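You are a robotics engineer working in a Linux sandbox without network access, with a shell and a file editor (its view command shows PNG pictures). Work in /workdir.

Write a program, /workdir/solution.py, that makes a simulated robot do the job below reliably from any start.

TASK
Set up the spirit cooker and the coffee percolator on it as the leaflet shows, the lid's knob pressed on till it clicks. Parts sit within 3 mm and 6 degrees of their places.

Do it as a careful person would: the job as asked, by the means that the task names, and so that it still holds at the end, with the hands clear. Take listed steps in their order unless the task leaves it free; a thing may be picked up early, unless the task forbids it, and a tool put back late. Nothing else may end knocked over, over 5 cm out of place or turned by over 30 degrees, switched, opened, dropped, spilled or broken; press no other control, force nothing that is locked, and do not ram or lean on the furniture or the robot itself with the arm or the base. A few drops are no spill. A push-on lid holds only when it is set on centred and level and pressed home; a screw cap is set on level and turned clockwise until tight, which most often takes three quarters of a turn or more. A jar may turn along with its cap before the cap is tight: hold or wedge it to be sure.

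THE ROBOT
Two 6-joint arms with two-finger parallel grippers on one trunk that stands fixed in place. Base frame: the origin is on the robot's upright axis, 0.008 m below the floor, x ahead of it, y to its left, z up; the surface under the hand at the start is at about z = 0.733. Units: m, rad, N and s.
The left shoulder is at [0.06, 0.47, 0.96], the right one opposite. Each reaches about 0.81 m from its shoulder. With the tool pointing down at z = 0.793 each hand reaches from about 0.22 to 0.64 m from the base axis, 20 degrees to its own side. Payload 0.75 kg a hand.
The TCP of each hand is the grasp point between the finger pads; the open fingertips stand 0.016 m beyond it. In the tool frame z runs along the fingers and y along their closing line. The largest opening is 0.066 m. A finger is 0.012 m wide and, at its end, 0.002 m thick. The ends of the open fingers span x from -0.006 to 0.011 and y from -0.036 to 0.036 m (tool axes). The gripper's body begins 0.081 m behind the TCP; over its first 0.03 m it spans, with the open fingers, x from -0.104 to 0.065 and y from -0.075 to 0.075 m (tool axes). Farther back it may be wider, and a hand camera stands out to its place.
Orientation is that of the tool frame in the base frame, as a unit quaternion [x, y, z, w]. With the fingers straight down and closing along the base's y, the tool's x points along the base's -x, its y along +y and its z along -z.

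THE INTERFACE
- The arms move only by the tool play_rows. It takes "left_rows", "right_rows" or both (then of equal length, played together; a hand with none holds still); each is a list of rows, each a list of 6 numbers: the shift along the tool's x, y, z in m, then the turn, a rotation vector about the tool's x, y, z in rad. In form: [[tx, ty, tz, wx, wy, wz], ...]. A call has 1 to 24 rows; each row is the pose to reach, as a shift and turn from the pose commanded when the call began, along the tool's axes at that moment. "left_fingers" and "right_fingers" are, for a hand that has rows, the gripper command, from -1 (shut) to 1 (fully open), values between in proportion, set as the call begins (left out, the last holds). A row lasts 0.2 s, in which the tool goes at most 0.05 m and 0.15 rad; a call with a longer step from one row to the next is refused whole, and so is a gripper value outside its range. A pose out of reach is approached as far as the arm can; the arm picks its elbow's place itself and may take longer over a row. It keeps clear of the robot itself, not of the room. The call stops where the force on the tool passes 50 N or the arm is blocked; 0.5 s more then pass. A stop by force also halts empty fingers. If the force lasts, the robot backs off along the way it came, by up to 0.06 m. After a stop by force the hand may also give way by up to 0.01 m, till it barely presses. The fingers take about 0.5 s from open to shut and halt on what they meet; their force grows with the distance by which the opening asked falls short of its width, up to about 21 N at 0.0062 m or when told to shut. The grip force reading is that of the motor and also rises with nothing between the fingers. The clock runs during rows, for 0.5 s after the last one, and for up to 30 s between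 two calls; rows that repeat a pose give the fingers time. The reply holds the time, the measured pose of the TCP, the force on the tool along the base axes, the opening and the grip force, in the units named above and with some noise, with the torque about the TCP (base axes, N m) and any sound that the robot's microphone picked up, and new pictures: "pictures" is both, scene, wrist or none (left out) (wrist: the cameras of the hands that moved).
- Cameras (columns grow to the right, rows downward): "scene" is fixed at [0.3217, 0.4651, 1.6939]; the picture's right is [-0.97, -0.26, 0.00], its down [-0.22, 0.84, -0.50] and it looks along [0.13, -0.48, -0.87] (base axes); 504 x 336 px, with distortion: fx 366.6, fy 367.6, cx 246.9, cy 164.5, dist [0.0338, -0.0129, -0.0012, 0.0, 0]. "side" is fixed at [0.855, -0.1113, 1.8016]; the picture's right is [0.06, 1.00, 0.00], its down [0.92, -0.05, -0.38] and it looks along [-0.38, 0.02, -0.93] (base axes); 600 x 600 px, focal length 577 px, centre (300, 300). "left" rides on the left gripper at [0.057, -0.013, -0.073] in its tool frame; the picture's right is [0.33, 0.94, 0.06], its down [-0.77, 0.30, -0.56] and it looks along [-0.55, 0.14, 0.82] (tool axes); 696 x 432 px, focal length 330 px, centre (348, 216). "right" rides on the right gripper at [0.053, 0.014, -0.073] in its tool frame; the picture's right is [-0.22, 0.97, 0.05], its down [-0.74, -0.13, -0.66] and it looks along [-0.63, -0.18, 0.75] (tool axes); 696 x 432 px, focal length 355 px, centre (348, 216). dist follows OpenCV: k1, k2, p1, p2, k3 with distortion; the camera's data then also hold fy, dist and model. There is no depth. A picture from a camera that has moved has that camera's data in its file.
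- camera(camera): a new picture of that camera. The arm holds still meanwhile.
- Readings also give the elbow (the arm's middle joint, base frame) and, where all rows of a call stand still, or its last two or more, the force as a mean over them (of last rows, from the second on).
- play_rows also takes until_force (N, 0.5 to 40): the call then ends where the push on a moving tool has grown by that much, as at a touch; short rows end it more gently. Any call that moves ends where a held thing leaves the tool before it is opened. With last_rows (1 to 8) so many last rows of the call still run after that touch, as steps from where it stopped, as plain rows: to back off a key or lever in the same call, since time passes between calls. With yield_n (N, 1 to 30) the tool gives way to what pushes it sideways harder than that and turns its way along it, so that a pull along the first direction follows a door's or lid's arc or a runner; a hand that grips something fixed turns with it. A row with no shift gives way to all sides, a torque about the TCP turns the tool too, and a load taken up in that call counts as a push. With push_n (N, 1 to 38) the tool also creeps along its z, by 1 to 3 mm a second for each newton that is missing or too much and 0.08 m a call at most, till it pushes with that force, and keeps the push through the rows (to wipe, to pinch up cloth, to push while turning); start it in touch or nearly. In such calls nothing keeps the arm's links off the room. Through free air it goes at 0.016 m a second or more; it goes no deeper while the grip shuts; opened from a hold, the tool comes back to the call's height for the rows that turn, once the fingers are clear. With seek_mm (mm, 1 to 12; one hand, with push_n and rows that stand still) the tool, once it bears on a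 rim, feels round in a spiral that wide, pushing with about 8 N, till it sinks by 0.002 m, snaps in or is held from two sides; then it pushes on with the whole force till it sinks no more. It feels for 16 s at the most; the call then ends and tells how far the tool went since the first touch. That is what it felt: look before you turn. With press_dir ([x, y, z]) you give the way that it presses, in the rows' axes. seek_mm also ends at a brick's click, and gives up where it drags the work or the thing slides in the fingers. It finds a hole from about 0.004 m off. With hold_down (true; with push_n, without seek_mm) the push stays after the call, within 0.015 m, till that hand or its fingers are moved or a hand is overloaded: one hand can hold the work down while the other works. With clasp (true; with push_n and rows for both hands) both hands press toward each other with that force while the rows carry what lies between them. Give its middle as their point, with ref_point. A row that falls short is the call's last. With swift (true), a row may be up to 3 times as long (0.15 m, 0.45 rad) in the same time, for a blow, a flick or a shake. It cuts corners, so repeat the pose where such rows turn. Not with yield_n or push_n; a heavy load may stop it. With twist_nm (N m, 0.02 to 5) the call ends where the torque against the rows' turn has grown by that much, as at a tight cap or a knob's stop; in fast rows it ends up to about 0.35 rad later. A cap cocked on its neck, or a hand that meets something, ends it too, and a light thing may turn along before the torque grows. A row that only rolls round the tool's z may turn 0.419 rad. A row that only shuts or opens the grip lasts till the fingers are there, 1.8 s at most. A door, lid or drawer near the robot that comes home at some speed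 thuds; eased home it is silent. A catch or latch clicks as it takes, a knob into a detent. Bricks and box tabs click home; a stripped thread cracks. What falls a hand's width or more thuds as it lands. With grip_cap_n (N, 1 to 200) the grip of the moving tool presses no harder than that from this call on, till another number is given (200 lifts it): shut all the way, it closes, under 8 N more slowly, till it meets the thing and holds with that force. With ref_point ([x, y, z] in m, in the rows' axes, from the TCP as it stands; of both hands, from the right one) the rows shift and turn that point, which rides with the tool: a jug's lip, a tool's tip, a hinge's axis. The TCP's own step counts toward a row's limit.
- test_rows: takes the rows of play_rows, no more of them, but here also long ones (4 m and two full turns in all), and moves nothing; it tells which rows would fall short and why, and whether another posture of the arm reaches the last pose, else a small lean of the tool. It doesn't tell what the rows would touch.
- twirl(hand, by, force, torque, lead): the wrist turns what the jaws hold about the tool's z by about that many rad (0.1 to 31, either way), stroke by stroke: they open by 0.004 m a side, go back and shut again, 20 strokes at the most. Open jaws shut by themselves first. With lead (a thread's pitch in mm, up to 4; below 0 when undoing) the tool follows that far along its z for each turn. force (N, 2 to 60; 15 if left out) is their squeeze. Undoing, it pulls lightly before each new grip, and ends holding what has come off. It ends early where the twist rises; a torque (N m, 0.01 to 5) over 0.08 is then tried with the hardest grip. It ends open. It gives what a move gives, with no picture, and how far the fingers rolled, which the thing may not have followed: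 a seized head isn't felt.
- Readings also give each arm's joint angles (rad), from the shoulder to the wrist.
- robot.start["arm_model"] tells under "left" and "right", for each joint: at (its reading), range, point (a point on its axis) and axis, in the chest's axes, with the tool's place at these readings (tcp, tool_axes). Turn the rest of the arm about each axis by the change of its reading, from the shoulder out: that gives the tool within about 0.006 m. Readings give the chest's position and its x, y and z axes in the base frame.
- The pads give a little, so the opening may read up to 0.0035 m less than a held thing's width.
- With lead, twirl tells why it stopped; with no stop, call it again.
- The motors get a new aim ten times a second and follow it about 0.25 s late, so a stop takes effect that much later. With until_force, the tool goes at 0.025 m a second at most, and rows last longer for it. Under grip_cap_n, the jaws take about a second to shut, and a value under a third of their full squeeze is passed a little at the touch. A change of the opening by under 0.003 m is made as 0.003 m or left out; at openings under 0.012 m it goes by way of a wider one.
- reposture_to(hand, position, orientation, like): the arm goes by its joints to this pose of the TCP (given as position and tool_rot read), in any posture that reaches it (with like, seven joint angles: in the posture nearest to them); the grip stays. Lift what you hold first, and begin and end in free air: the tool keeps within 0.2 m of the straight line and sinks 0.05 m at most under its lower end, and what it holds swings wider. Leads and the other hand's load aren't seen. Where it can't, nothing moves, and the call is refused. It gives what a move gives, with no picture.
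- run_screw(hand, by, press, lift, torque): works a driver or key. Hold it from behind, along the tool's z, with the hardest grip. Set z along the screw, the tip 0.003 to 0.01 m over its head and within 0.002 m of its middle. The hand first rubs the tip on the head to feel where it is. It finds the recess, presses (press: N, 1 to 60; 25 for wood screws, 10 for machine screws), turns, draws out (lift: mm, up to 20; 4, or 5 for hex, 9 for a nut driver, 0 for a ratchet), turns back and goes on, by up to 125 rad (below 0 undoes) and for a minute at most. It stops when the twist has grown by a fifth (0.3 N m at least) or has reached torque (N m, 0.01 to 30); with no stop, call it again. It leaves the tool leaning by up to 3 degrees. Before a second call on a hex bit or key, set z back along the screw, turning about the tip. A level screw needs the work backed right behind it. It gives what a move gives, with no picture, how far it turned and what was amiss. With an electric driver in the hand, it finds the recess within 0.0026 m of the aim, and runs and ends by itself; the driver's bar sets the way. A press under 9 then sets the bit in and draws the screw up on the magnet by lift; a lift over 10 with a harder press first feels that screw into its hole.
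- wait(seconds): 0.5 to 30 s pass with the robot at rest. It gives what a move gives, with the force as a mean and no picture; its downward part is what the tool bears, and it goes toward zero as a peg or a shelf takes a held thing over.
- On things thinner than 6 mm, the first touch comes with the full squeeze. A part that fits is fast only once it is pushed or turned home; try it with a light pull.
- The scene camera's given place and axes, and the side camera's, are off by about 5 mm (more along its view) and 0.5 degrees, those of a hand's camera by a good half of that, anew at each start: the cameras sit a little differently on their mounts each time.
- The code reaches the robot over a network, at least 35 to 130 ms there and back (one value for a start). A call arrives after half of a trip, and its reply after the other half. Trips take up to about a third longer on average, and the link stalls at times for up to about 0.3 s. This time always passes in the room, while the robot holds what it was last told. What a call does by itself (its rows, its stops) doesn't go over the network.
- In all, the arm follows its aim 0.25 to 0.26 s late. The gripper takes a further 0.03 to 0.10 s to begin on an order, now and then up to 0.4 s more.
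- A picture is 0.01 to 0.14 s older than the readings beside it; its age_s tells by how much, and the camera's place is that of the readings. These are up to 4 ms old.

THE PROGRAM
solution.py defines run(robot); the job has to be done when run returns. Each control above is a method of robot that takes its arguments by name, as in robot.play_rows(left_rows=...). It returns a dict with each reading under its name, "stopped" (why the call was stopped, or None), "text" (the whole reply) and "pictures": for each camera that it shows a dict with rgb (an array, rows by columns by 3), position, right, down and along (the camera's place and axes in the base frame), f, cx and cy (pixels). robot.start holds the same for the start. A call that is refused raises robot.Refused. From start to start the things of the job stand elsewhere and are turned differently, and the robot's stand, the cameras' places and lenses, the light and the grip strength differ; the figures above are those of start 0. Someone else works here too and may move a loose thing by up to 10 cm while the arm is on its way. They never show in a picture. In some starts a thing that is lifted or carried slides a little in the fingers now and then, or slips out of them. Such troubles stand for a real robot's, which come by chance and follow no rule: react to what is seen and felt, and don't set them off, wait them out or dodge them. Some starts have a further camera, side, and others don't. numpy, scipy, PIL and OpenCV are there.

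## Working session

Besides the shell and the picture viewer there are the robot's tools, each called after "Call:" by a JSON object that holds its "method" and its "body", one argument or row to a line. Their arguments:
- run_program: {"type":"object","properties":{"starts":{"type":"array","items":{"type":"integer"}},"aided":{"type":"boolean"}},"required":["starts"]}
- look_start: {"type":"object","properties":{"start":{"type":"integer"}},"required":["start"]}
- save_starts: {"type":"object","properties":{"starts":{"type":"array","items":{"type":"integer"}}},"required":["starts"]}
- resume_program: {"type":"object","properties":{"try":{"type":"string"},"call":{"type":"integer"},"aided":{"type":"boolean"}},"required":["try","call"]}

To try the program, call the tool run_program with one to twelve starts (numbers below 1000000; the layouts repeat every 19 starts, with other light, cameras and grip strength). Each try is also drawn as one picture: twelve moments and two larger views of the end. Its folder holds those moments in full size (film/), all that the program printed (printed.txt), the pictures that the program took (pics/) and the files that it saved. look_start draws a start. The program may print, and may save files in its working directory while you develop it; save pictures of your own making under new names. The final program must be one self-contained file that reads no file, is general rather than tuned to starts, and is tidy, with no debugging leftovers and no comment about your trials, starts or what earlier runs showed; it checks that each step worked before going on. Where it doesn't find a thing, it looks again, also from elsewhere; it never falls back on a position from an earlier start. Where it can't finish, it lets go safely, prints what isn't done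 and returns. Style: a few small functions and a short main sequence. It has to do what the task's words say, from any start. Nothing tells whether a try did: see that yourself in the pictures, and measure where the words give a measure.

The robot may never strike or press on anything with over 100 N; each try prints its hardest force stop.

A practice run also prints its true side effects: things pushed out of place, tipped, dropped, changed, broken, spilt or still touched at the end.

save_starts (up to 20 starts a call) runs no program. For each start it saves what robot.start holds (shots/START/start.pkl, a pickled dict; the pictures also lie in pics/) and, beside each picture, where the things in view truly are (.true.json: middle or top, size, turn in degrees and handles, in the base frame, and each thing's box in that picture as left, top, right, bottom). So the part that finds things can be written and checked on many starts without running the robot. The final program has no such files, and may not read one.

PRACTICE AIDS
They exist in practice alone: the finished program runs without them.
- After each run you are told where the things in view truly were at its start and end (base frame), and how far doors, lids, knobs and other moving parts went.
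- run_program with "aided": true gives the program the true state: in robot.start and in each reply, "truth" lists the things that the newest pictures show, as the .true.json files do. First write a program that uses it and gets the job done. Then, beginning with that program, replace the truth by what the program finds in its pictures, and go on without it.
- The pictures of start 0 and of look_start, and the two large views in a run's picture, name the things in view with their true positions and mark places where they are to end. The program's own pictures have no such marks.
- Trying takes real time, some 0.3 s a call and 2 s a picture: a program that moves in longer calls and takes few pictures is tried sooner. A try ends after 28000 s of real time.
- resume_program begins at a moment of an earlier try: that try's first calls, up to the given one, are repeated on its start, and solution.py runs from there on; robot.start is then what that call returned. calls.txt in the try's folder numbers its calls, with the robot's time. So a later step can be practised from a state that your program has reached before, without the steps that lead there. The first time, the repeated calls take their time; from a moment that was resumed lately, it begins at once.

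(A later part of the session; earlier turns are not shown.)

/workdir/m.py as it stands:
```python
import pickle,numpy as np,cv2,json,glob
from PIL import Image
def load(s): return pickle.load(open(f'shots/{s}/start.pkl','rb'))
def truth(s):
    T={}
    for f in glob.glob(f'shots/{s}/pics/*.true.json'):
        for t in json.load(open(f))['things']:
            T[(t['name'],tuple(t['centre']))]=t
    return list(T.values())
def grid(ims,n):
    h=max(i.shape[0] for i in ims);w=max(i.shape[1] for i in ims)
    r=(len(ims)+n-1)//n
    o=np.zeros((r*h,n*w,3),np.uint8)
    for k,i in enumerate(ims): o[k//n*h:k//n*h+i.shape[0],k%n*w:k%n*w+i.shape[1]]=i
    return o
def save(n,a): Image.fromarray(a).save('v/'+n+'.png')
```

Call:
{"method": "run_program", "body": {
  "starts": [0,1,2,3,4,5,6,7,8,9,10,11],
  "aided": true
}}

```text
start 0: the program ran to its end; ended at 19 s after 14 calls; force stops 0; side effects: none; picture: runs/007_start0/film.png
truly, at the start (base frame, m): spirit cooker base middle [0.6, -0.064, 0.759], turned -32.0 degrees; brass spirit burner middle [0.416, 0.038, 0.755], turned -22.0 degrees; pot rest middle [0.423, 0.244, 0.766], turned 9.0 degrees; pot rest middle [0.414, 0.199, 0.766], turned -1.0 degrees; pot rest middle [0.417, 0.148, 0.766], turned -7.0 degrees; orange wind shield middle [0.621, 0.243, 0.766], turned -41.0 degrees; blue percolator pot middle [0.458, -0.283, 0.782], turned 153.0 degrees; percolator stem middle [0.728, -0.421, 0.778], turned 7.0 degrees; percolator basket middle [0.388, -0.44, 0.753], turned 11.0 degrees; percolator lid middle [0.517, -0.441, 0.751], turned -142.0 degrees; amber lid knob middle [0.418, -0.087, 0.745], turned -93.0 degrees
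truly, at the end (base frame, m): spirit cooker base middle [0.6, -0.064, 0.759], turned -32.0 degrees; brass spirit burner middle [0.416, 0.038, 0.755], turned -22.0 degrees; pot rest middle [0.423, 0.244, 0.766], turned 9.0 degrees; pot rest middle [0.414, 0.199, 0.766], turned -1.0 degrees; pot rest middle [0.417, 0.148, 0.766], turned -7.0 degrees; orange wind shield middle [0.621, 0.243, 0.766], turned -41.0 degrees; blue percolator pot middle [0.458, -0.283, 0.782], turned 153.0 degrees; percolator stem middle [0.728, -0.421, 0.778], turned 7.0 degrees; percolator basket middle [0.388, -0.44, 0.753], turned 11.0 degrees; percolator lid middle [0.517, -0.441, 0.751], turned -142.0 degrees; amber lid knob middle [0.418, -0.087, 0.745], turned -93.0 degrees
left (0.44, 0.33) [-0.5  -0.   -0.99] [0.41 0.3  1.03]
left (0.42, 0.06) [-0.3   0.2  -0.94] [0.32 0.06 1.02]
right (0.46, -0.46) [-0.6   0.2  -0.99] [ 0.42 -0.45  1.04]
right (0.46, -0.17) [-0.4  -0.2  -0.92] [ 0.34 -0.14  1.01]
{'stopped': None, 'every row is in reach': '', 'pictures': {}}
{'stopped': None, 'right hand would fall short': "row 2 (row 2: the arm would meet the robot's body; short by 0.044 m and 0.0 rad; no clear posture reaches the last pose from here; it does with the tool turned by [0.0, 0.524, 0.0] rad about the base axes)", 'pictures': {}}

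start 1: the program ran to its end; ended at 19 s after 14 calls; force stops 0; side effects: none; picture: runs/007_start1/film.png
truly, at the start (base frame, m): spirit cooker base middle [0.543, -0.134, 0.754], turned -56.0 degrees; brass spirit burner middle [0.316, -0.51, 0.75], turned -86.0 degrees; pot rest middle [0.285, 0.13, 0.762], turned 20.0 degrees; pot rest middle [0.31, 0.065, 0.762], turned 7.0 degrees; pot rest middle [0.296, 0.016, 0.762], turned -10.0 degrees; orange wind shield middle [0.525, -0.479, 0.762], turned -171.0 degrees; blue percolator pot middle [0.544, 0.165, 0.778], turned 58.0 degrees; percolator stem middle [0.35, -0.339, 0.773], turned 4.0 degrees; percolator basket middle [0.341, -0.086, 0.748], turned -49.0 degrees; percolator lid middle [0.445, -0.644, 0.747], turned -139.0 degrees; amber lid knob middle [0.477, -0.329, 0.74], turned -64.0 degrees
truly, at the end (base frame, m): spirit cooker base middle [0.543, -0.134, 0.754], turned -56.0 degrees; brass spirit burner middle [0.316, -0.51, 0.75], turned -86.0 degrees; pot rest middle [0.285, 0.13, 0.762], turned 20.0 degrees; pot rest middle [0.31, 0.065, 0.762], turned 7.0 degrees; pot rest middle [0.296, 0.016, 0.762], turned -10.0 degrees; orange wind shield middle [0.525, -0.479, 0.762], turned -171.0 degrees; blue percolator pot middle [0.544, 0.165, 0.778], turned 58.0 degrees; percolator stem middle [0.35, -0.339, 0.773], turned 4.0 degrees; percolator basket middle [0.341, -0.086, 0.748], turned -49.0 degrees; percolator lid middle [0.445, -0.644, 0.747], turned -139.0 degrees; amber lid knob middle [0.477, -0.329, 0.74], turned -64.0 degrees
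left (0.44, 0.33) [-0.5 -0.  -1. ] [0.43 0.31 1.04]
left (0.42, 0.06) [-0.2   0.6  -0.91] [0.3  0.04 1.01]
right (0.46, -0.46) [-0.5   0.2  -0.99] [ 0.43 -0.45  1.04]
right (0.46, -0.17) [-0.4  -0.   -0.97] [ 0.38 -0.16  1.03]
{'stopped': None, 'every row is in reach': '', 'pictures': {}}
{'stopped': None, 'right hand would fall short': "row 2 (row 2: the arm would meet the robot's body; short by 0.046 m and 0.0 rad; no clear posture reaches the last pose from here; it does with the tool turned by [0.0, 0.524, 0.0] rad about the base axes)", 'pictures': {}}

start 2: the program ran to its end; ended at 19 s after 14 calls; force stops 0; side effects: none; picture: runs/007_start2/film.png
truly, at the start (base frame, m): spirit cooker base middle [0.534, -0.02, 0.744], turned -159.0 degrees; brass spirit burner middle [0.435, 0.434, 0.74], turned -101.0 degrees; pot rest middle [0.32, 0.31, 0.751], turned 12.0 degrees; pot rest middle [0.331, 0.283, 0.751], turned 6.0 degrees; pot rest middle [0.322, 0.262, 0.751], turned 6.0 degrees; orange wind shield middle [0.51, 0.247, 0.751], turned -61.0 degrees; blue percolator pot middle [0.64, -0.208, 0.766], turned -105.0 degrees; percolator stem middle [0.485, -0.244, 0.762], turned -134.0 degrees; percolator basket middle [0.353, -0.041, 0.738], turned -127.0 degrees; percolator lid middle [0.683, -0.381, 0.737], turned 48.0 degrees; amber lid knob middle [0.364, 0.14, 0.73], turned 101.0 degrees
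truly, at the end (base frame, m): spirit cooker base middle [0.534, -0.02, 0.744], turned -159.0 degrees; brass spirit burner middle [0.435, 0.434, 0.74], turned -101.0 degrees; pot rest middle [0.32, 0.31, 0.751], turned 12.0 degrees; pot rest middle [0.331, 0.283, 0.751], turned 6.0 degrees; pot rest middle [0.322, 0.262, 0.751], turned 6.0 degrees; orange wind shield middle [0.51, 0.247, 0.751], turned -61.0 degrees; blue percolator pot middle [0.64, -0.208, 0.766], turned -105.0 degrees; percolator stem middle [0.485, -0.244, 0.762], turned -134.0 degrees; percolator basket middle [0.353, -0.041, 0.738], turned -127.0 degrees; percolator lid middle [0.683, -0.381, 0.737], turned 48.0 degrees; amber lid knob middle [0.364, 0.14, 0.73], turned 101.0 degrees
left (0.44, 0.33) [-0.5  -0.   -0.99] [0.4  0.31 1.03]
left (0.42, 0.06) [-0.3   0.4  -0.92] [0.3  0.05 1.01]
right (0.46, -0.46) [-0.5   0.2  -0.99] [ 0.43 -0.45  1.04]
right (0.46, -0.17) [-0.4  -0.   -0.97] [ 0.39 -0.17  1.03]
{'stopped': None, 'every row is in reach': '', 'pictures': {}}
{'stopped': None, 'right hand would fall short': "row 2 (row 2: the arm would meet the robot's body; short by 0.045 m and 0.0 rad; no clear posture reaches the last pose from here; it does with the tool turned by [0.0, 0.524, 0.017] rad about the base axes)", 'pictures': {}}

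start 3: the program ran to its end; ended at 20 s after 14 calls; force stops 0; side effects: none; picture: runs/007_start3/film.png
truly, at the start (base frame, m): spirit cooker base middle [0.548, -0.121, 0.753], turned -4.0 degrees; brass spirit burner middle [0.397, -0.463, 0.749], turned 136.0 degrees; pot rest middle [0.287, 0.185, 0.76], turned -8.0 degrees; pot rest middle [0.287, 0.146, 0.76], turned -2.0 degrees; pot rest middle [0.288, 0.078, 0.76], turned 3.0 degrees; orange wind shield middle [0.564, -0.46, 0.76], turned -56.0 degrees; blue percolator pot middle [0.578, 0.114, 0.775], turned 35.0 degrees; percolator stem middle [0.326, -0.25, 0.771], turned 61.0 degrees; percolator basket middle [0.361, -0.071, 0.747], turned 37.0 degrees; percolator lid middle [0.476, -0.305, 0.746], turned -22.0 degrees; amber lid knob middle [0.276, 0.033, 0.739], turned 38.0 degrees
truly, at the end (base frame, m): spirit cooker base middle [0.548, -0.121, 0.753], turned -4.0 degrees; brass spirit burner middle [0.397, -0.463, 0.749], turned 136.0 degrees; pot rest middle [0.287, 0.185, 0.76], turned -8.0 degrees; pot rest middle [0.287, 0.146, 0.76], turned -2.0 degrees; pot rest middle [0.288, 0.078, 0.76], turned 3.0 degrees; orange wind shield middle [0.564, -0.46, 0.76], turned -56.0 degrees; blue percolator pot middle [0.578, 0.114, 0.775], turned 35.0 degrees; percolator stem middle [0.326, -0.25, 0.771], turned 61.0 degrees; percolator basket middle [0.361, -0.071, 0.747], turned 37.0 degrees; percolator lid middle [0.476, -0.305, 0.746], turned -22.0 degrees; amber lid knob middle [0.276, 0.033, 0.739], turned 38.0 degrees
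left (0.44, 0.33) [-0.5 -0.  -1. ] [0.43 0.31 1.04]
left (0.42, 0.06) [-0.2   0.6  -0.91] [0.3  0.03 1.01]
right (0.46, -0.46) [-0.5   0.2  -0.98] [ 0.41 -0.44  1.03]
right (0.46, -0.17) [-0.4  -0.2  -0.93] [ 0.35 -0.13  1.02]
{'stopped': None, 'every row is in reach': '', 'pictures': {}}
{'stopped': None, 'right hand would fall short': "row 2 (row 2: the arm would meet the robot's body; short by 0.045 m and 0.0 rad; no clear posture reaches the last pose from here; it does with the tool turned by [0.0, 0.524, 0.017] rad about the base axes)", 'pictures': {}}

start 4: the program ran to its end; ended at 18 s after 14 calls; force stops 0; side effects: none; picture: runs/007_start4/film.png
truly, at the start (base frame, m): spirit cooker base middle [0.475, -0.078, 0.754], turned 54.0 degrees; brass spirit burner middle [0.311, -0.188, 0.75], turned 88.0 degrees; pot rest middle [0.356, 0.257, 0.762], turned 0.0 degrees; pot rest middle [0.353, 0.206, 0.762], turned -14.0 degrees; pot rest middle [0.346, 0.169, 0.762], turned -5.0 degrees; orange wind shield middle [0.543, -0.291, 0.762], turned 89.0 degrees; blue percolator pot middle [0.533, 0.106, 0.778], turned 9.0 degrees; percolator stem middle [0.337, -0.297, 0.773], turned -119.0 degrees; percolator basket middle [0.365, -0.39, 0.748], turned -73.0 degrees; percolator lid middle [0.417, -0.552, 0.747], turned -58.0 degrees; amber lid knob middle [0.322, -0.036, 0.74], turned 54.0 degrees
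truly, at the end (base frame, m): spirit cooker base middle [0.475, -0.078, 0.754], turned 54.0 degrees; brass spirit burner middle [0.311, -0.188, 0.75], turned 88.0 degrees; pot rest middle [0.356, 0.257, 0.762], turned 0.0 degrees; pot rest middle [0.353, 0.206, 0.762], turned -14.0 degrees; pot rest middle [0.346, 0.169, 0.762], turned -5.0 degrees; orange wind shield middle [0.543, -0.291, 0.762], turned 89.0 degrees; blue percolator pot middle [0.533, 0.106, 0.778], turned 9.0 degrees; percolator stem middle [0.337, -0.297, 0.773], turned -119.0 degrees; percolator basket middle [0.365, -0.39, 0.748], turned -73.0 degrees; percolator lid middle [0.417, -0.552, 0.747], turned -58.0 degrees; amber lid knob middle [0.322, -0.036, 0.74], turned 54.0 degrees
left (0.44, 0.33) [-0.5  -0.   -0.97] [0.38 0.29 1.03]
left (0.42, 0.06) [-0.3   0.2  -0.91] [0.3  0.07 1.01]
right (0.46, -0.46) [-0.5   0.2  -0.98] [ 0.39 -0.47  1.04]
right (0.46, -0.17) [-0.4  -0.2  -0.93] [ 0.35 -0.16  1.02]
{'stopped': None, 'every row is in reach': '', 'pictures': {}}
{'stopped': None, 'right hand would fall short': "row 2 (row 2: the arm would meet the robot's body; short by 0.046 m and 0.0 rad; no clear posture reaches the last pose from here; it does with the tool turned by [0.0, 0.524, 0.017] rad about the base axes)", 'pictures': {}}

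start 5: the program ran to its end; ended at 17 s after 14 calls; force stops 0; side effects: none; picture: runs/007_start5/film.png
truly, at the start (base frame, m): spirit cooker base middle [0.508, -0.029, 0.755], turned 110.0 degrees; brass spirit burner middle [0.273, 0.093, 0.751], turned 62.0 degrees; pot rest middle [0.296, 0.238, 0.762], turned -8.0 degrees; pot rest middle [0.286, 0.204, 0.762], turned 0.0 degrees; pot rest middle [0.293, 0.182, 0.762], turned 0.0 degrees; orange wind shield middle [0.472, 0.197, 0.762], turned 28.0 degrees; blue percolator pot middle [0.514, -0.221, 0.777], turned -172.0 degrees; percolator stem middle [0.365, -0.115, 0.773], turned 91.0 degrees; percolator basket middle [0.355, -0.45, 0.749], turned -91.0 degrees; percolator lid middle [0.479, -0.418, 0.748], turned 8.0 degrees; amber lid knob middle [0.351, -0.197, 0.741], turned -15.0 degrees
truly, at the end (base frame, m): spirit cooker base middle [0.508, -0.029, 0.755], turned 110.0 degrees; brass spirit burner middle [0.273, 0.093, 0.751], turned 62.0 degrees; pot rest middle [0.296, 0.238, 0.762], turned -8.0 degrees; pot rest middle [0.286, 0.204, 0.762], turned 0.0 degrees; pot rest middle [0.293, 0.182, 0.762], turned 0.0 degrees; orange wind shield middle [0.472, 0.197, 0.762], turned 28.0 degrees; blue percolator pot middle [0.514, -0.221, 0.777], turned -172.0 degrees; percolator stem middle [0.365, -0.115, 0.773], turned 91.0 degrees; percolator basket middle [0.355, -0.45, 0.749], turned -91.0 degrees; percolator lid middle [0.479, -0.418, 0.748], turned 8.0 degrees; amber lid knob middle [0.351, -0.197, 0.741], turned -15.0 degrees
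left (0.44, 0.33) [-0.5  -0.   -0.98] [0.41 0.27 1.04]
left (0.42, 0.06) [-0.3  -0.   -0.95] [0.32 0.07 1.03]
right (0.46, -0.46) [-0.5  -0.   -0.99] [ 0.45 -0.43  1.04]
right (0.46, -0.17) [-0.3  -0.2  -0.95] [ 0.37 -0.16  1.03]
{'stopped': None, 'every row is in reach': '', 'pictures': {}}
{'stopped': None, 'right hand would fall short': "row 2 (row 2: the arm would meet the robot's body; short by 0.044 m and 0.0 rad; no clear posture reaches the last pose from here; it does with the tool turned by [0.0, 0.524, 0.0] rad about the base axes)", 'pictures': {}}

start 6: the program ran to its end; ended at 18 s after 14 calls; force stops 0; side effects: none; picture: runs/007_start6/film.png
truly, at the start (base frame, m): spirit cooker base middle [0.494, 0.011, 0.742], turned 158.0 degrees; brass spirit burner middle [0.324, 0.116, 0.738], turned 142.0 degrees; pot rest middle [0.321, 0.29, 0.749], turned 13.0 degrees; pot rest middle [0.33, 0.219, 0.749], turned 17.0 degrees; pot rest middle [0.344, 0.174, 0.749], turned 4.0 degrees; orange wind shield middle [0.497, 0.299, 0.749], turned -160.0 degrees; blue percolator pot middle [0.588, -0.161, 0.764], turned 4.0 degrees; percolator stem middle [0.45, -0.226, 0.76], turned -63.0 degrees; percolator basket middle [0.55, -0.363, 0.736], turned 112.0 degrees; percolator lid middle [0.385, -0.439, 0.735], turned 75.0 degrees; amber lid knob middle [0.366, -0.042, 0.729], turned -65.0 degrees
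truly, at the end (base frame, m): spirit cooker base middle [0.494, 0.011, 0.742], turned 158.0 degrees; brass spirit burner middle [0.324, 0.116, 0.738], turned 142.0 degrees; pot rest middle [0.321, 0.29, 0.749], turned 13.0 degrees; pot rest middle [0.33, 0.219, 0.749], turned 17.0 degrees; pot rest middle [0.344, 0.174, 0.749], turned 4.0 degrees; orange wind shield middle [0.497, 0.299, 0.749], turned -160.0 degrees; blue percolator pot middle [0.588, -0.161, 0.764], turned 4.0 degrees; percolator stem middle [0.45, -0.226, 0.76], turned -63.0 degrees; percolator basket middle [0.55, -0.363, 0.736], turned 112.0 degrees; percolator lid middle [0.385, -0.439, 0.735], turned 75.0 degrees; amber lid knob middle [0.366, -0.042, 0.729], turned -65.0 degrees
left (0.44, 0.33) [-0.5  -0.   -0.99] [0.39 0.33 1.04]
left (0.42, 0.06) [-0.3   0.4  -0.92] [0.3  0.06 1.01]
right (0.46, -0.46) [-0.5  -0.   -0.99] [ 0.43 -0.44  1.04]
right (0.46, -0.17) [-0.4  -0.   -0.98] [ 0.4  -0.19  1.03]
{'stopped': None, 'every row is in reach': '', 'pictures': {}}
{'stopped': None, 'right hand would fall short': "row 2 (row 2: the arm would meet the robot's body; short by 0.046 m and 0.0 rad; no clear posture reaches the last pose from here; it does with the tool turned by [0.0, 0.524, 0.017] rad about the base axes)", 'pictures': {}}

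start 7: the program ran to its end; ended at 18 s after 14 calls; force stops 0; side effects: none; picture: runs/007_start7/film.png
truly, at the start (base frame, m): spirit cooker base middle [0.51, 0.015, 0.746], turned 103.0 degrees; brass spirit burner middle [0.294, 0.07, 0.742], turned 7.0 degrees; pot rest middle [0.285, 0.269, 0.753], turned 6.0 degrees; pot rest middle [0.288, 0.241, 0.753], turned -4.0 degrees; pot rest middle [0.294, 0.175, 0.753], turned 6.0 degrees; orange wind shield middle [0.524, 0.2, 0.753], turned 85.0 degrees; blue percolator pot middle [0.566, -0.225, 0.769], turned 50.0 degrees; percolator stem middle [0.393, -0.211, 0.765], turned 39.0 degrees; percolator basket middle [0.363, -0.321, 0.74], turned 166.0 degrees; percolator lid middle [0.383, -0.477, 0.738], turned 141.0 degrees; amber lid knob middle [0.234, 0.215, 0.732], turned -124.0 degrees
truly, at the end (base frame, m): spirit cooker base middle [0.51, 0.015, 0.746], turned 103.0 degrees; brass spirit burner middle [0.294, 0.07, 0.742], turned 7.0 degrees; pot rest middle [0.285, 0.269, 0.753], turned 6.0 degrees; pot rest middle [0.288, 0.241, 0.753], turned -4.0 degrees; pot rest middle [0.294, 0.175, 0.753], turned 6.0 degrees; orange wind shield middle [0.524, 0.2, 0.753], turned 85.0 degrees; blue percolator pot middle [0.566, -0.225, 0.769], turned 50.0 degrees; percolator stem middle [0.393, -0.211, 0.765], turned 39.0 degrees; percolator basket middle [0.363, -0.321, 0.74], turned 166.0 degrees; percolator lid middle [0.383, -0.477, 0.738], turned 141.0 degrees; amber lid knob middle [0.234, 0.215, 0.732], turned -124.0 degrees
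left (0.44, 0.33) [-0.5  -0.   -0.99] [0.41 0.3  1.04]
left (0.42, 0.06) [-0.2   0.4  -0.91] [0.29 0.06 1.02]
right (0.46, -0.46) [-0.5   0.2  -0.99] [ 0.42 -0.44  1.03]
right (0.46, -0.17) [-0.4  -0.   -0.96] [ 0.38 -0.16  1.03]
{'stopped': None, 'every row is in reach': '', 'pictures': {}}
{'stopped': None, 'right hand would fall short': "row 2 (row 2: the arm would meet the robot's body; short by 0.045 m and 0.0 rad; no clear posture reaches the last pose from here; it does with the tool turned by [0.0, 0.524, 0.017] rad about the base axes)", 'pictures': {}}

start 8: the program ran to its end; ended at 18 s after 14 calls; force stops 0; side effects: none; picture: runs/007_start8/film.png
truly, at the start (base frame, m): spirit cooker base middle [0.541, -0.061, 0.759], turned 81.0 degrees; brass spirit burner middle [0.362, -0.065, 0.755], turned 41.0 degrees; pot rest middle [0.386, 0.214, 0.766], turned -5.0 degrees; pot rest middle [0.394, 0.171, 0.766], turned 14.0 degrees; pot rest middle [0.395, 0.122, 0.766], turned 8.0 degrees; orange wind shield middle [0.608, -0.309, 0.766], turned -46.0 degrees; blue percolator pot middle [0.392, -0.331, 0.781], turned -70.0 degrees; percolator stem middle [0.589, 0.143, 0.777], turned 32.0 degrees; percolator basket middle [0.401, -0.523, 0.753], turned -136.0 degrees; percolator lid middle [0.628, -0.493, 0.752], turned 52.0 degrees; amber lid knob middle [0.387, -0.164, 0.745], turned 69.0 degrees
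truly, at the end (base frame, m): spirit cooker base middle [0.541, -0.061, 0.759], turned 81.0 degrees; brass spirit burner middle [0.362, -0.065, 0.755], turned 41.0 degrees; pot rest middle [0.386, 0.214, 0.766], turned -5.0 degrees; pot rest middle [0.394, 0.171, 0.766], turned 14.0 degrees; pot rest middle [0.395, 0.122, 0.766], turned 8.0 degrees; orange wind shield middle [0.608, -0.309, 0.766], turned -46.0 degrees; blue percolator pot middle [0.392, -0.331, 0.781], turned -70.0 degrees; percolator stem middle [0.589, 0.143, 0.777], turned 32.0 degrees; percolator basket middle [0.401, -0.523, 0.753], turned -136.0 degrees; percolator lid middle [0.628, -0.493, 0.752], turned 52.0 degrees; amber lid knob middle [0.387, -0.164, 0.745], turned 69.0 degrees
left (0.44, 0.33) [-0.5  -0.   -0.98] [0.38 0.29 1.03]
left (0.42, 0.06) [-0.3   0.2  -0.92] [0.29 0.06 1.02]
right (0.46, -0.46) [-0.5   0.2  -0.99] [ 0.42 -0.43  1.03]
right (0.46, -0.17) [-0.4  -0.   -0.96] [ 0.37 -0.15  1.02]
{'stopped': None, 'every row is in reach': '', 'pictures': {}}
{'stopped': None, 'right hand would fall short': "row 2 (row 2: the arm would meet the robot's body; short by 0.045 m and 0.0 rad; no clear posture reaches the last pose from here; it does with the tool turned by [0.0, 0.524, 0.0] rad about the base axes)", 'pictures': {}}

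start 9: the program ran to its end; ended at 19 s after 14 calls; force stops 0; side effects: none; picture: runs/007_start9/film.png
truly, at the start (base frame, m): spirit cooker base middle [0.532, -0.119, 0.745], turned -94.0 degrees; brass spirit burner middle [0.388, -0.05, 0.741], turned 29.0 degrees; pot rest middle [0.424, 0.163, 0.753], turned 5.0 degrees; pot rest middle [0.413, 0.124, 0.753], turned 0.0 degrees; pot rest middle [0.423, 0.067, 0.753], turned -7.0 degrees; orange wind shield middle [0.597, 0.129, 0.753], turned 64.0 degrees; blue percolator pot middle [0.577, -0.374, 0.769], turned 108.0 degrees; percolator stem middle [0.405, -0.315, 0.765], turned -18.0 degrees; percolator basket middle [0.382, -0.461, 0.739], turned -58.0 degrees; percolator lid middle [0.534, -0.642, 0.737], turned 152.0 degrees; amber lid knob middle [0.369, -0.218, 0.731], turned -106.0 degrees
truly, at the end (base frame, m): spirit cooker base middle [0.532, -0.119, 0.745], turned -94.0 degrees; brass spirit burner middle [0.388, -0.05, 0.741], turned 29.0 degrees; pot rest middle [0.424, 0.163, 0.753], turned 5.0 degrees; pot rest middle [0.413, 0.124, 0.753], turned 0.0 degrees; pot rest middle [0.423, 0.067, 0.753], turned -7.0 degrees; orange wind shield middle [0.597, 0.129, 0.753], turned 64.0 degrees; blue percolator pot middle [0.577, -0.374, 0.769], turned 108.0 degrees; percolator stem middle [0.405, -0.315, 0.765], turned -18.0 degrees; percolator basket middle [0.382, -0.461, 0.739], turned -58.0 degrees; percolator lid middle [0.534, -0.642, 0.737], turned 152.0 degrees; amber lid knob middle [0.369, -0.218, 0.731], turned -106.0 degrees
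left (0.44, 0.33) [-0.5  -0.   -0.98] [0.38 0.29 1.03]
left (0.42, 0.06) [-0.3   0.4  -0.89] [0.28 0.03 1.  ]
right (0.46, -0.46) [-0.5  0.2 -1. ] [ 0.44 -0.46  1.04]
right (0.46, -0.17) [-0.3  -0.2  -0.95] [ 0.37 -0.15  1.03]
{'stopped': None, 'every row is in reach': '', 'pictures': {}}
{'stopped': None, 'right hand would fall short': "row 2 (row 2: the arm would meet the robot's body; short by 0.045 m and 0.0 rad; no clear posture reaches the last pose from here; it does with the tool turned by [0.0, 0.524, 0.0] rad about the base axes)", 'pictures': {}}

start 10: the program ran to its end; ended at 18 s after 14 calls; force stops 0; side effects: none; picture: runs/007_start10/film.png
truly, at the start (base frame, m): spirit cooker base middle [0.565, -0.012, 0.745], turned -120.0 degrees; brass spirit burner middle [0.562, -0.41, 0.741], turned 70.0 degrees; pot rest middle [0.36, 0.326, 0.753], turned -12.0 degrees; pot rest middle [0.368, 0.243, 0.753], turned 4.0 degrees; pot rest middle [0.352, 0.199, 0.753], turned -13.0 degrees; orange wind shield middle [0.521, -0.27, 0.753], turned -123.0 degrees; blue percolator pot middle [0.645, 0.318, 0.769], turned 31.0 degrees; percolator stem middle [0.359, -0.225, 0.764], turned 81.0 degrees; percolator basket middle [0.372, -0.028, 0.739], turned 157.0 degrees; percolator lid middle [0.401, -0.411, 0.738], turned 162.0 degrees; amber lid knob middle [0.347, -0.107, 0.731], turned -65.0 degrees
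truly, at the end (base frame, m): spirit cooker base middle [0.565, -0.012, 0.745], turned -120.0 degrees; brass spirit burner middle [0.562, -0.41, 0.741], turned 70.0 degrees; pot rest middle [0.36, 0.326, 0.753], turned -12.0 degrees; pot rest middle [0.368, 0.243, 0.753], turned 4.0 degrees; pot rest middle [0.352, 0.199, 0.753], turned -13.0 degrees; orange wind shield middle [0.521, -0.27, 0.753], turned -123.0 degrees; blue percolator pot middle [0.645, 0.318, 0.769], turned 31.0 degrees; percolator stem middle [0.359, -0.225, 0.764], turned 81.0 degrees; percolator basket middle [0.372, -0.028, 0.739], turned 157.0 degrees; percolator lid middle [0.401, -0.411, 0.738], turned 162.0 degrees; amber lid knob middle [0.347, -0.107, 0.731], turned -65.0 degrees
left (0.44, 0.33) [-0.5  -0.   -0.99] [0.39 0.32 1.04]
left (0.42, 0.06) [-0.3   0.4  -0.91] [0.3  0.05 1.01]
right (0.46, -0.46) [-0.5  -0.   -0.98] [ 0.41 -0.43  1.03]
right (0.46, -0.17) [-0.4  -0.2  -0.95] [ 0.36 -0.16  1.02]
{'stopped': None, 'every row is in reach': '', 'pictures': {}}
{'stopped': None, 'right hand would fall short': "row 2 (row 2: the arm would meet the robot's body; short by 0.046 m and 0.0 rad; no clear posture reaches the last pose from here; it does with the tool turned by [0.0, 0.524, 0.017] rad about the base axes)", 'pictures': {}}

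start 11: the program ran to its end; ended at 18 s after 14 calls; force stops 0; side effects: none; picture: runs/007_start11/film.png
truly, at the start (base frame, m): spirit cooker base middle [0.411, -0.102, 0.76], turned -84.0 degrees; brass spirit burner middle [0.376, 0.077, 0.756], turned -42.0 degrees; pot rest middle [0.322, 0.286, 0.767], turned 19.0 degrees; pot rest middle [0.332, 0.239, 0.767], turned -12.0 degrees; pot rest middle [0.345, 0.162, 0.767], turned 13.0 degrees; orange wind shield middle [0.544, 0.16, 0.767], turned -176.0 degrees; blue percolator pot middle [0.582, -0.229, 0.783], turned 82.0 degrees; percolator stem middle [0.39, -0.419, 0.779], turned -175.0 degrees; percolator basket middle [0.503, -0.369, 0.754], turned -96.0 degrees; percolator lid middle [0.622, -0.379, 0.752], turned -10.0 degrees; amber lid knob middle [0.411, 0.222, 0.746], turned -17.0 degrees
truly, at the end (base frame, m): spirit cooker base middle [0.411, -0.102, 0.76], turned -84.0 degrees; brass spirit burner middle [0.376, 0.077, 0.756], turned -42.0 degrees; pot rest middle [0.322, 0.286, 0.767], turned 19.0 degrees; pot rest middle [0.332, 0.239, 0.767], turned -12.0 degrees; pot rest middle [0.345, 0.162, 0.767], turned 13.0 degrees; orange wind shield middle [0.544, 0.16, 0.767], turned -176.0 degrees; blue percolator pot middle [0.582, -0.229, 0.783], turned 82.0 degrees; percolator stem middle [0.39, -0.419, 0.779], turned -175.0 degrees; percolator basket middle [0.503, -0.369, 0.754], turned -96.0 degrees; percolator lid middle [0.622, -0.379, 0.752], turned -10.0 degrees; amber lid knob middle [0.411, 0.222, 0.746], turned -17.0 degrees
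left (0.44, 0.33) [-0.5  -0.   -0.99] [0.39 0.31 1.04]
left (0.42, 0.06) [-0.3   0.4  -0.91] [0.29 0.05 1.02]
right (0.46, -0.46) [-0.5  -0.   -0.99] [ 0.42 -0.43  1.04]
right (0.46, -0.17) [-0.4  -0.2  -0.96] [ 0.37 -0.16  1.03]
{'stopped': None, 'every row is in reach': '', 'pictures': {}}
{'stopped': None, 'right hand would fall short': "row 2 (row 2: the arm would meet the robot's body; short by 0.045 m and 0.0 rad; no clear posture reaches the last pose from here; it does with the tool turned by [0.0, 0.524, 0.0] rad about the base axes)", 'pictures': {}}
```

```bash
cd /workdir && python -c "
from m import *
ims=[]
for s in range(12):
    L=pickle.load(open(f'runs/007_start{s}/log.pkl','rb'))
    l=L[s%2*3];ims.append(cv2.resize(l['o']['pictures'][l['cam']]['rgb'][::-1,::-1],None,fx=.6,fy=.6,interpolation=cv2.INTER_AREA))
save('a',grid(ims,3))"
```

```text
(no output)
```

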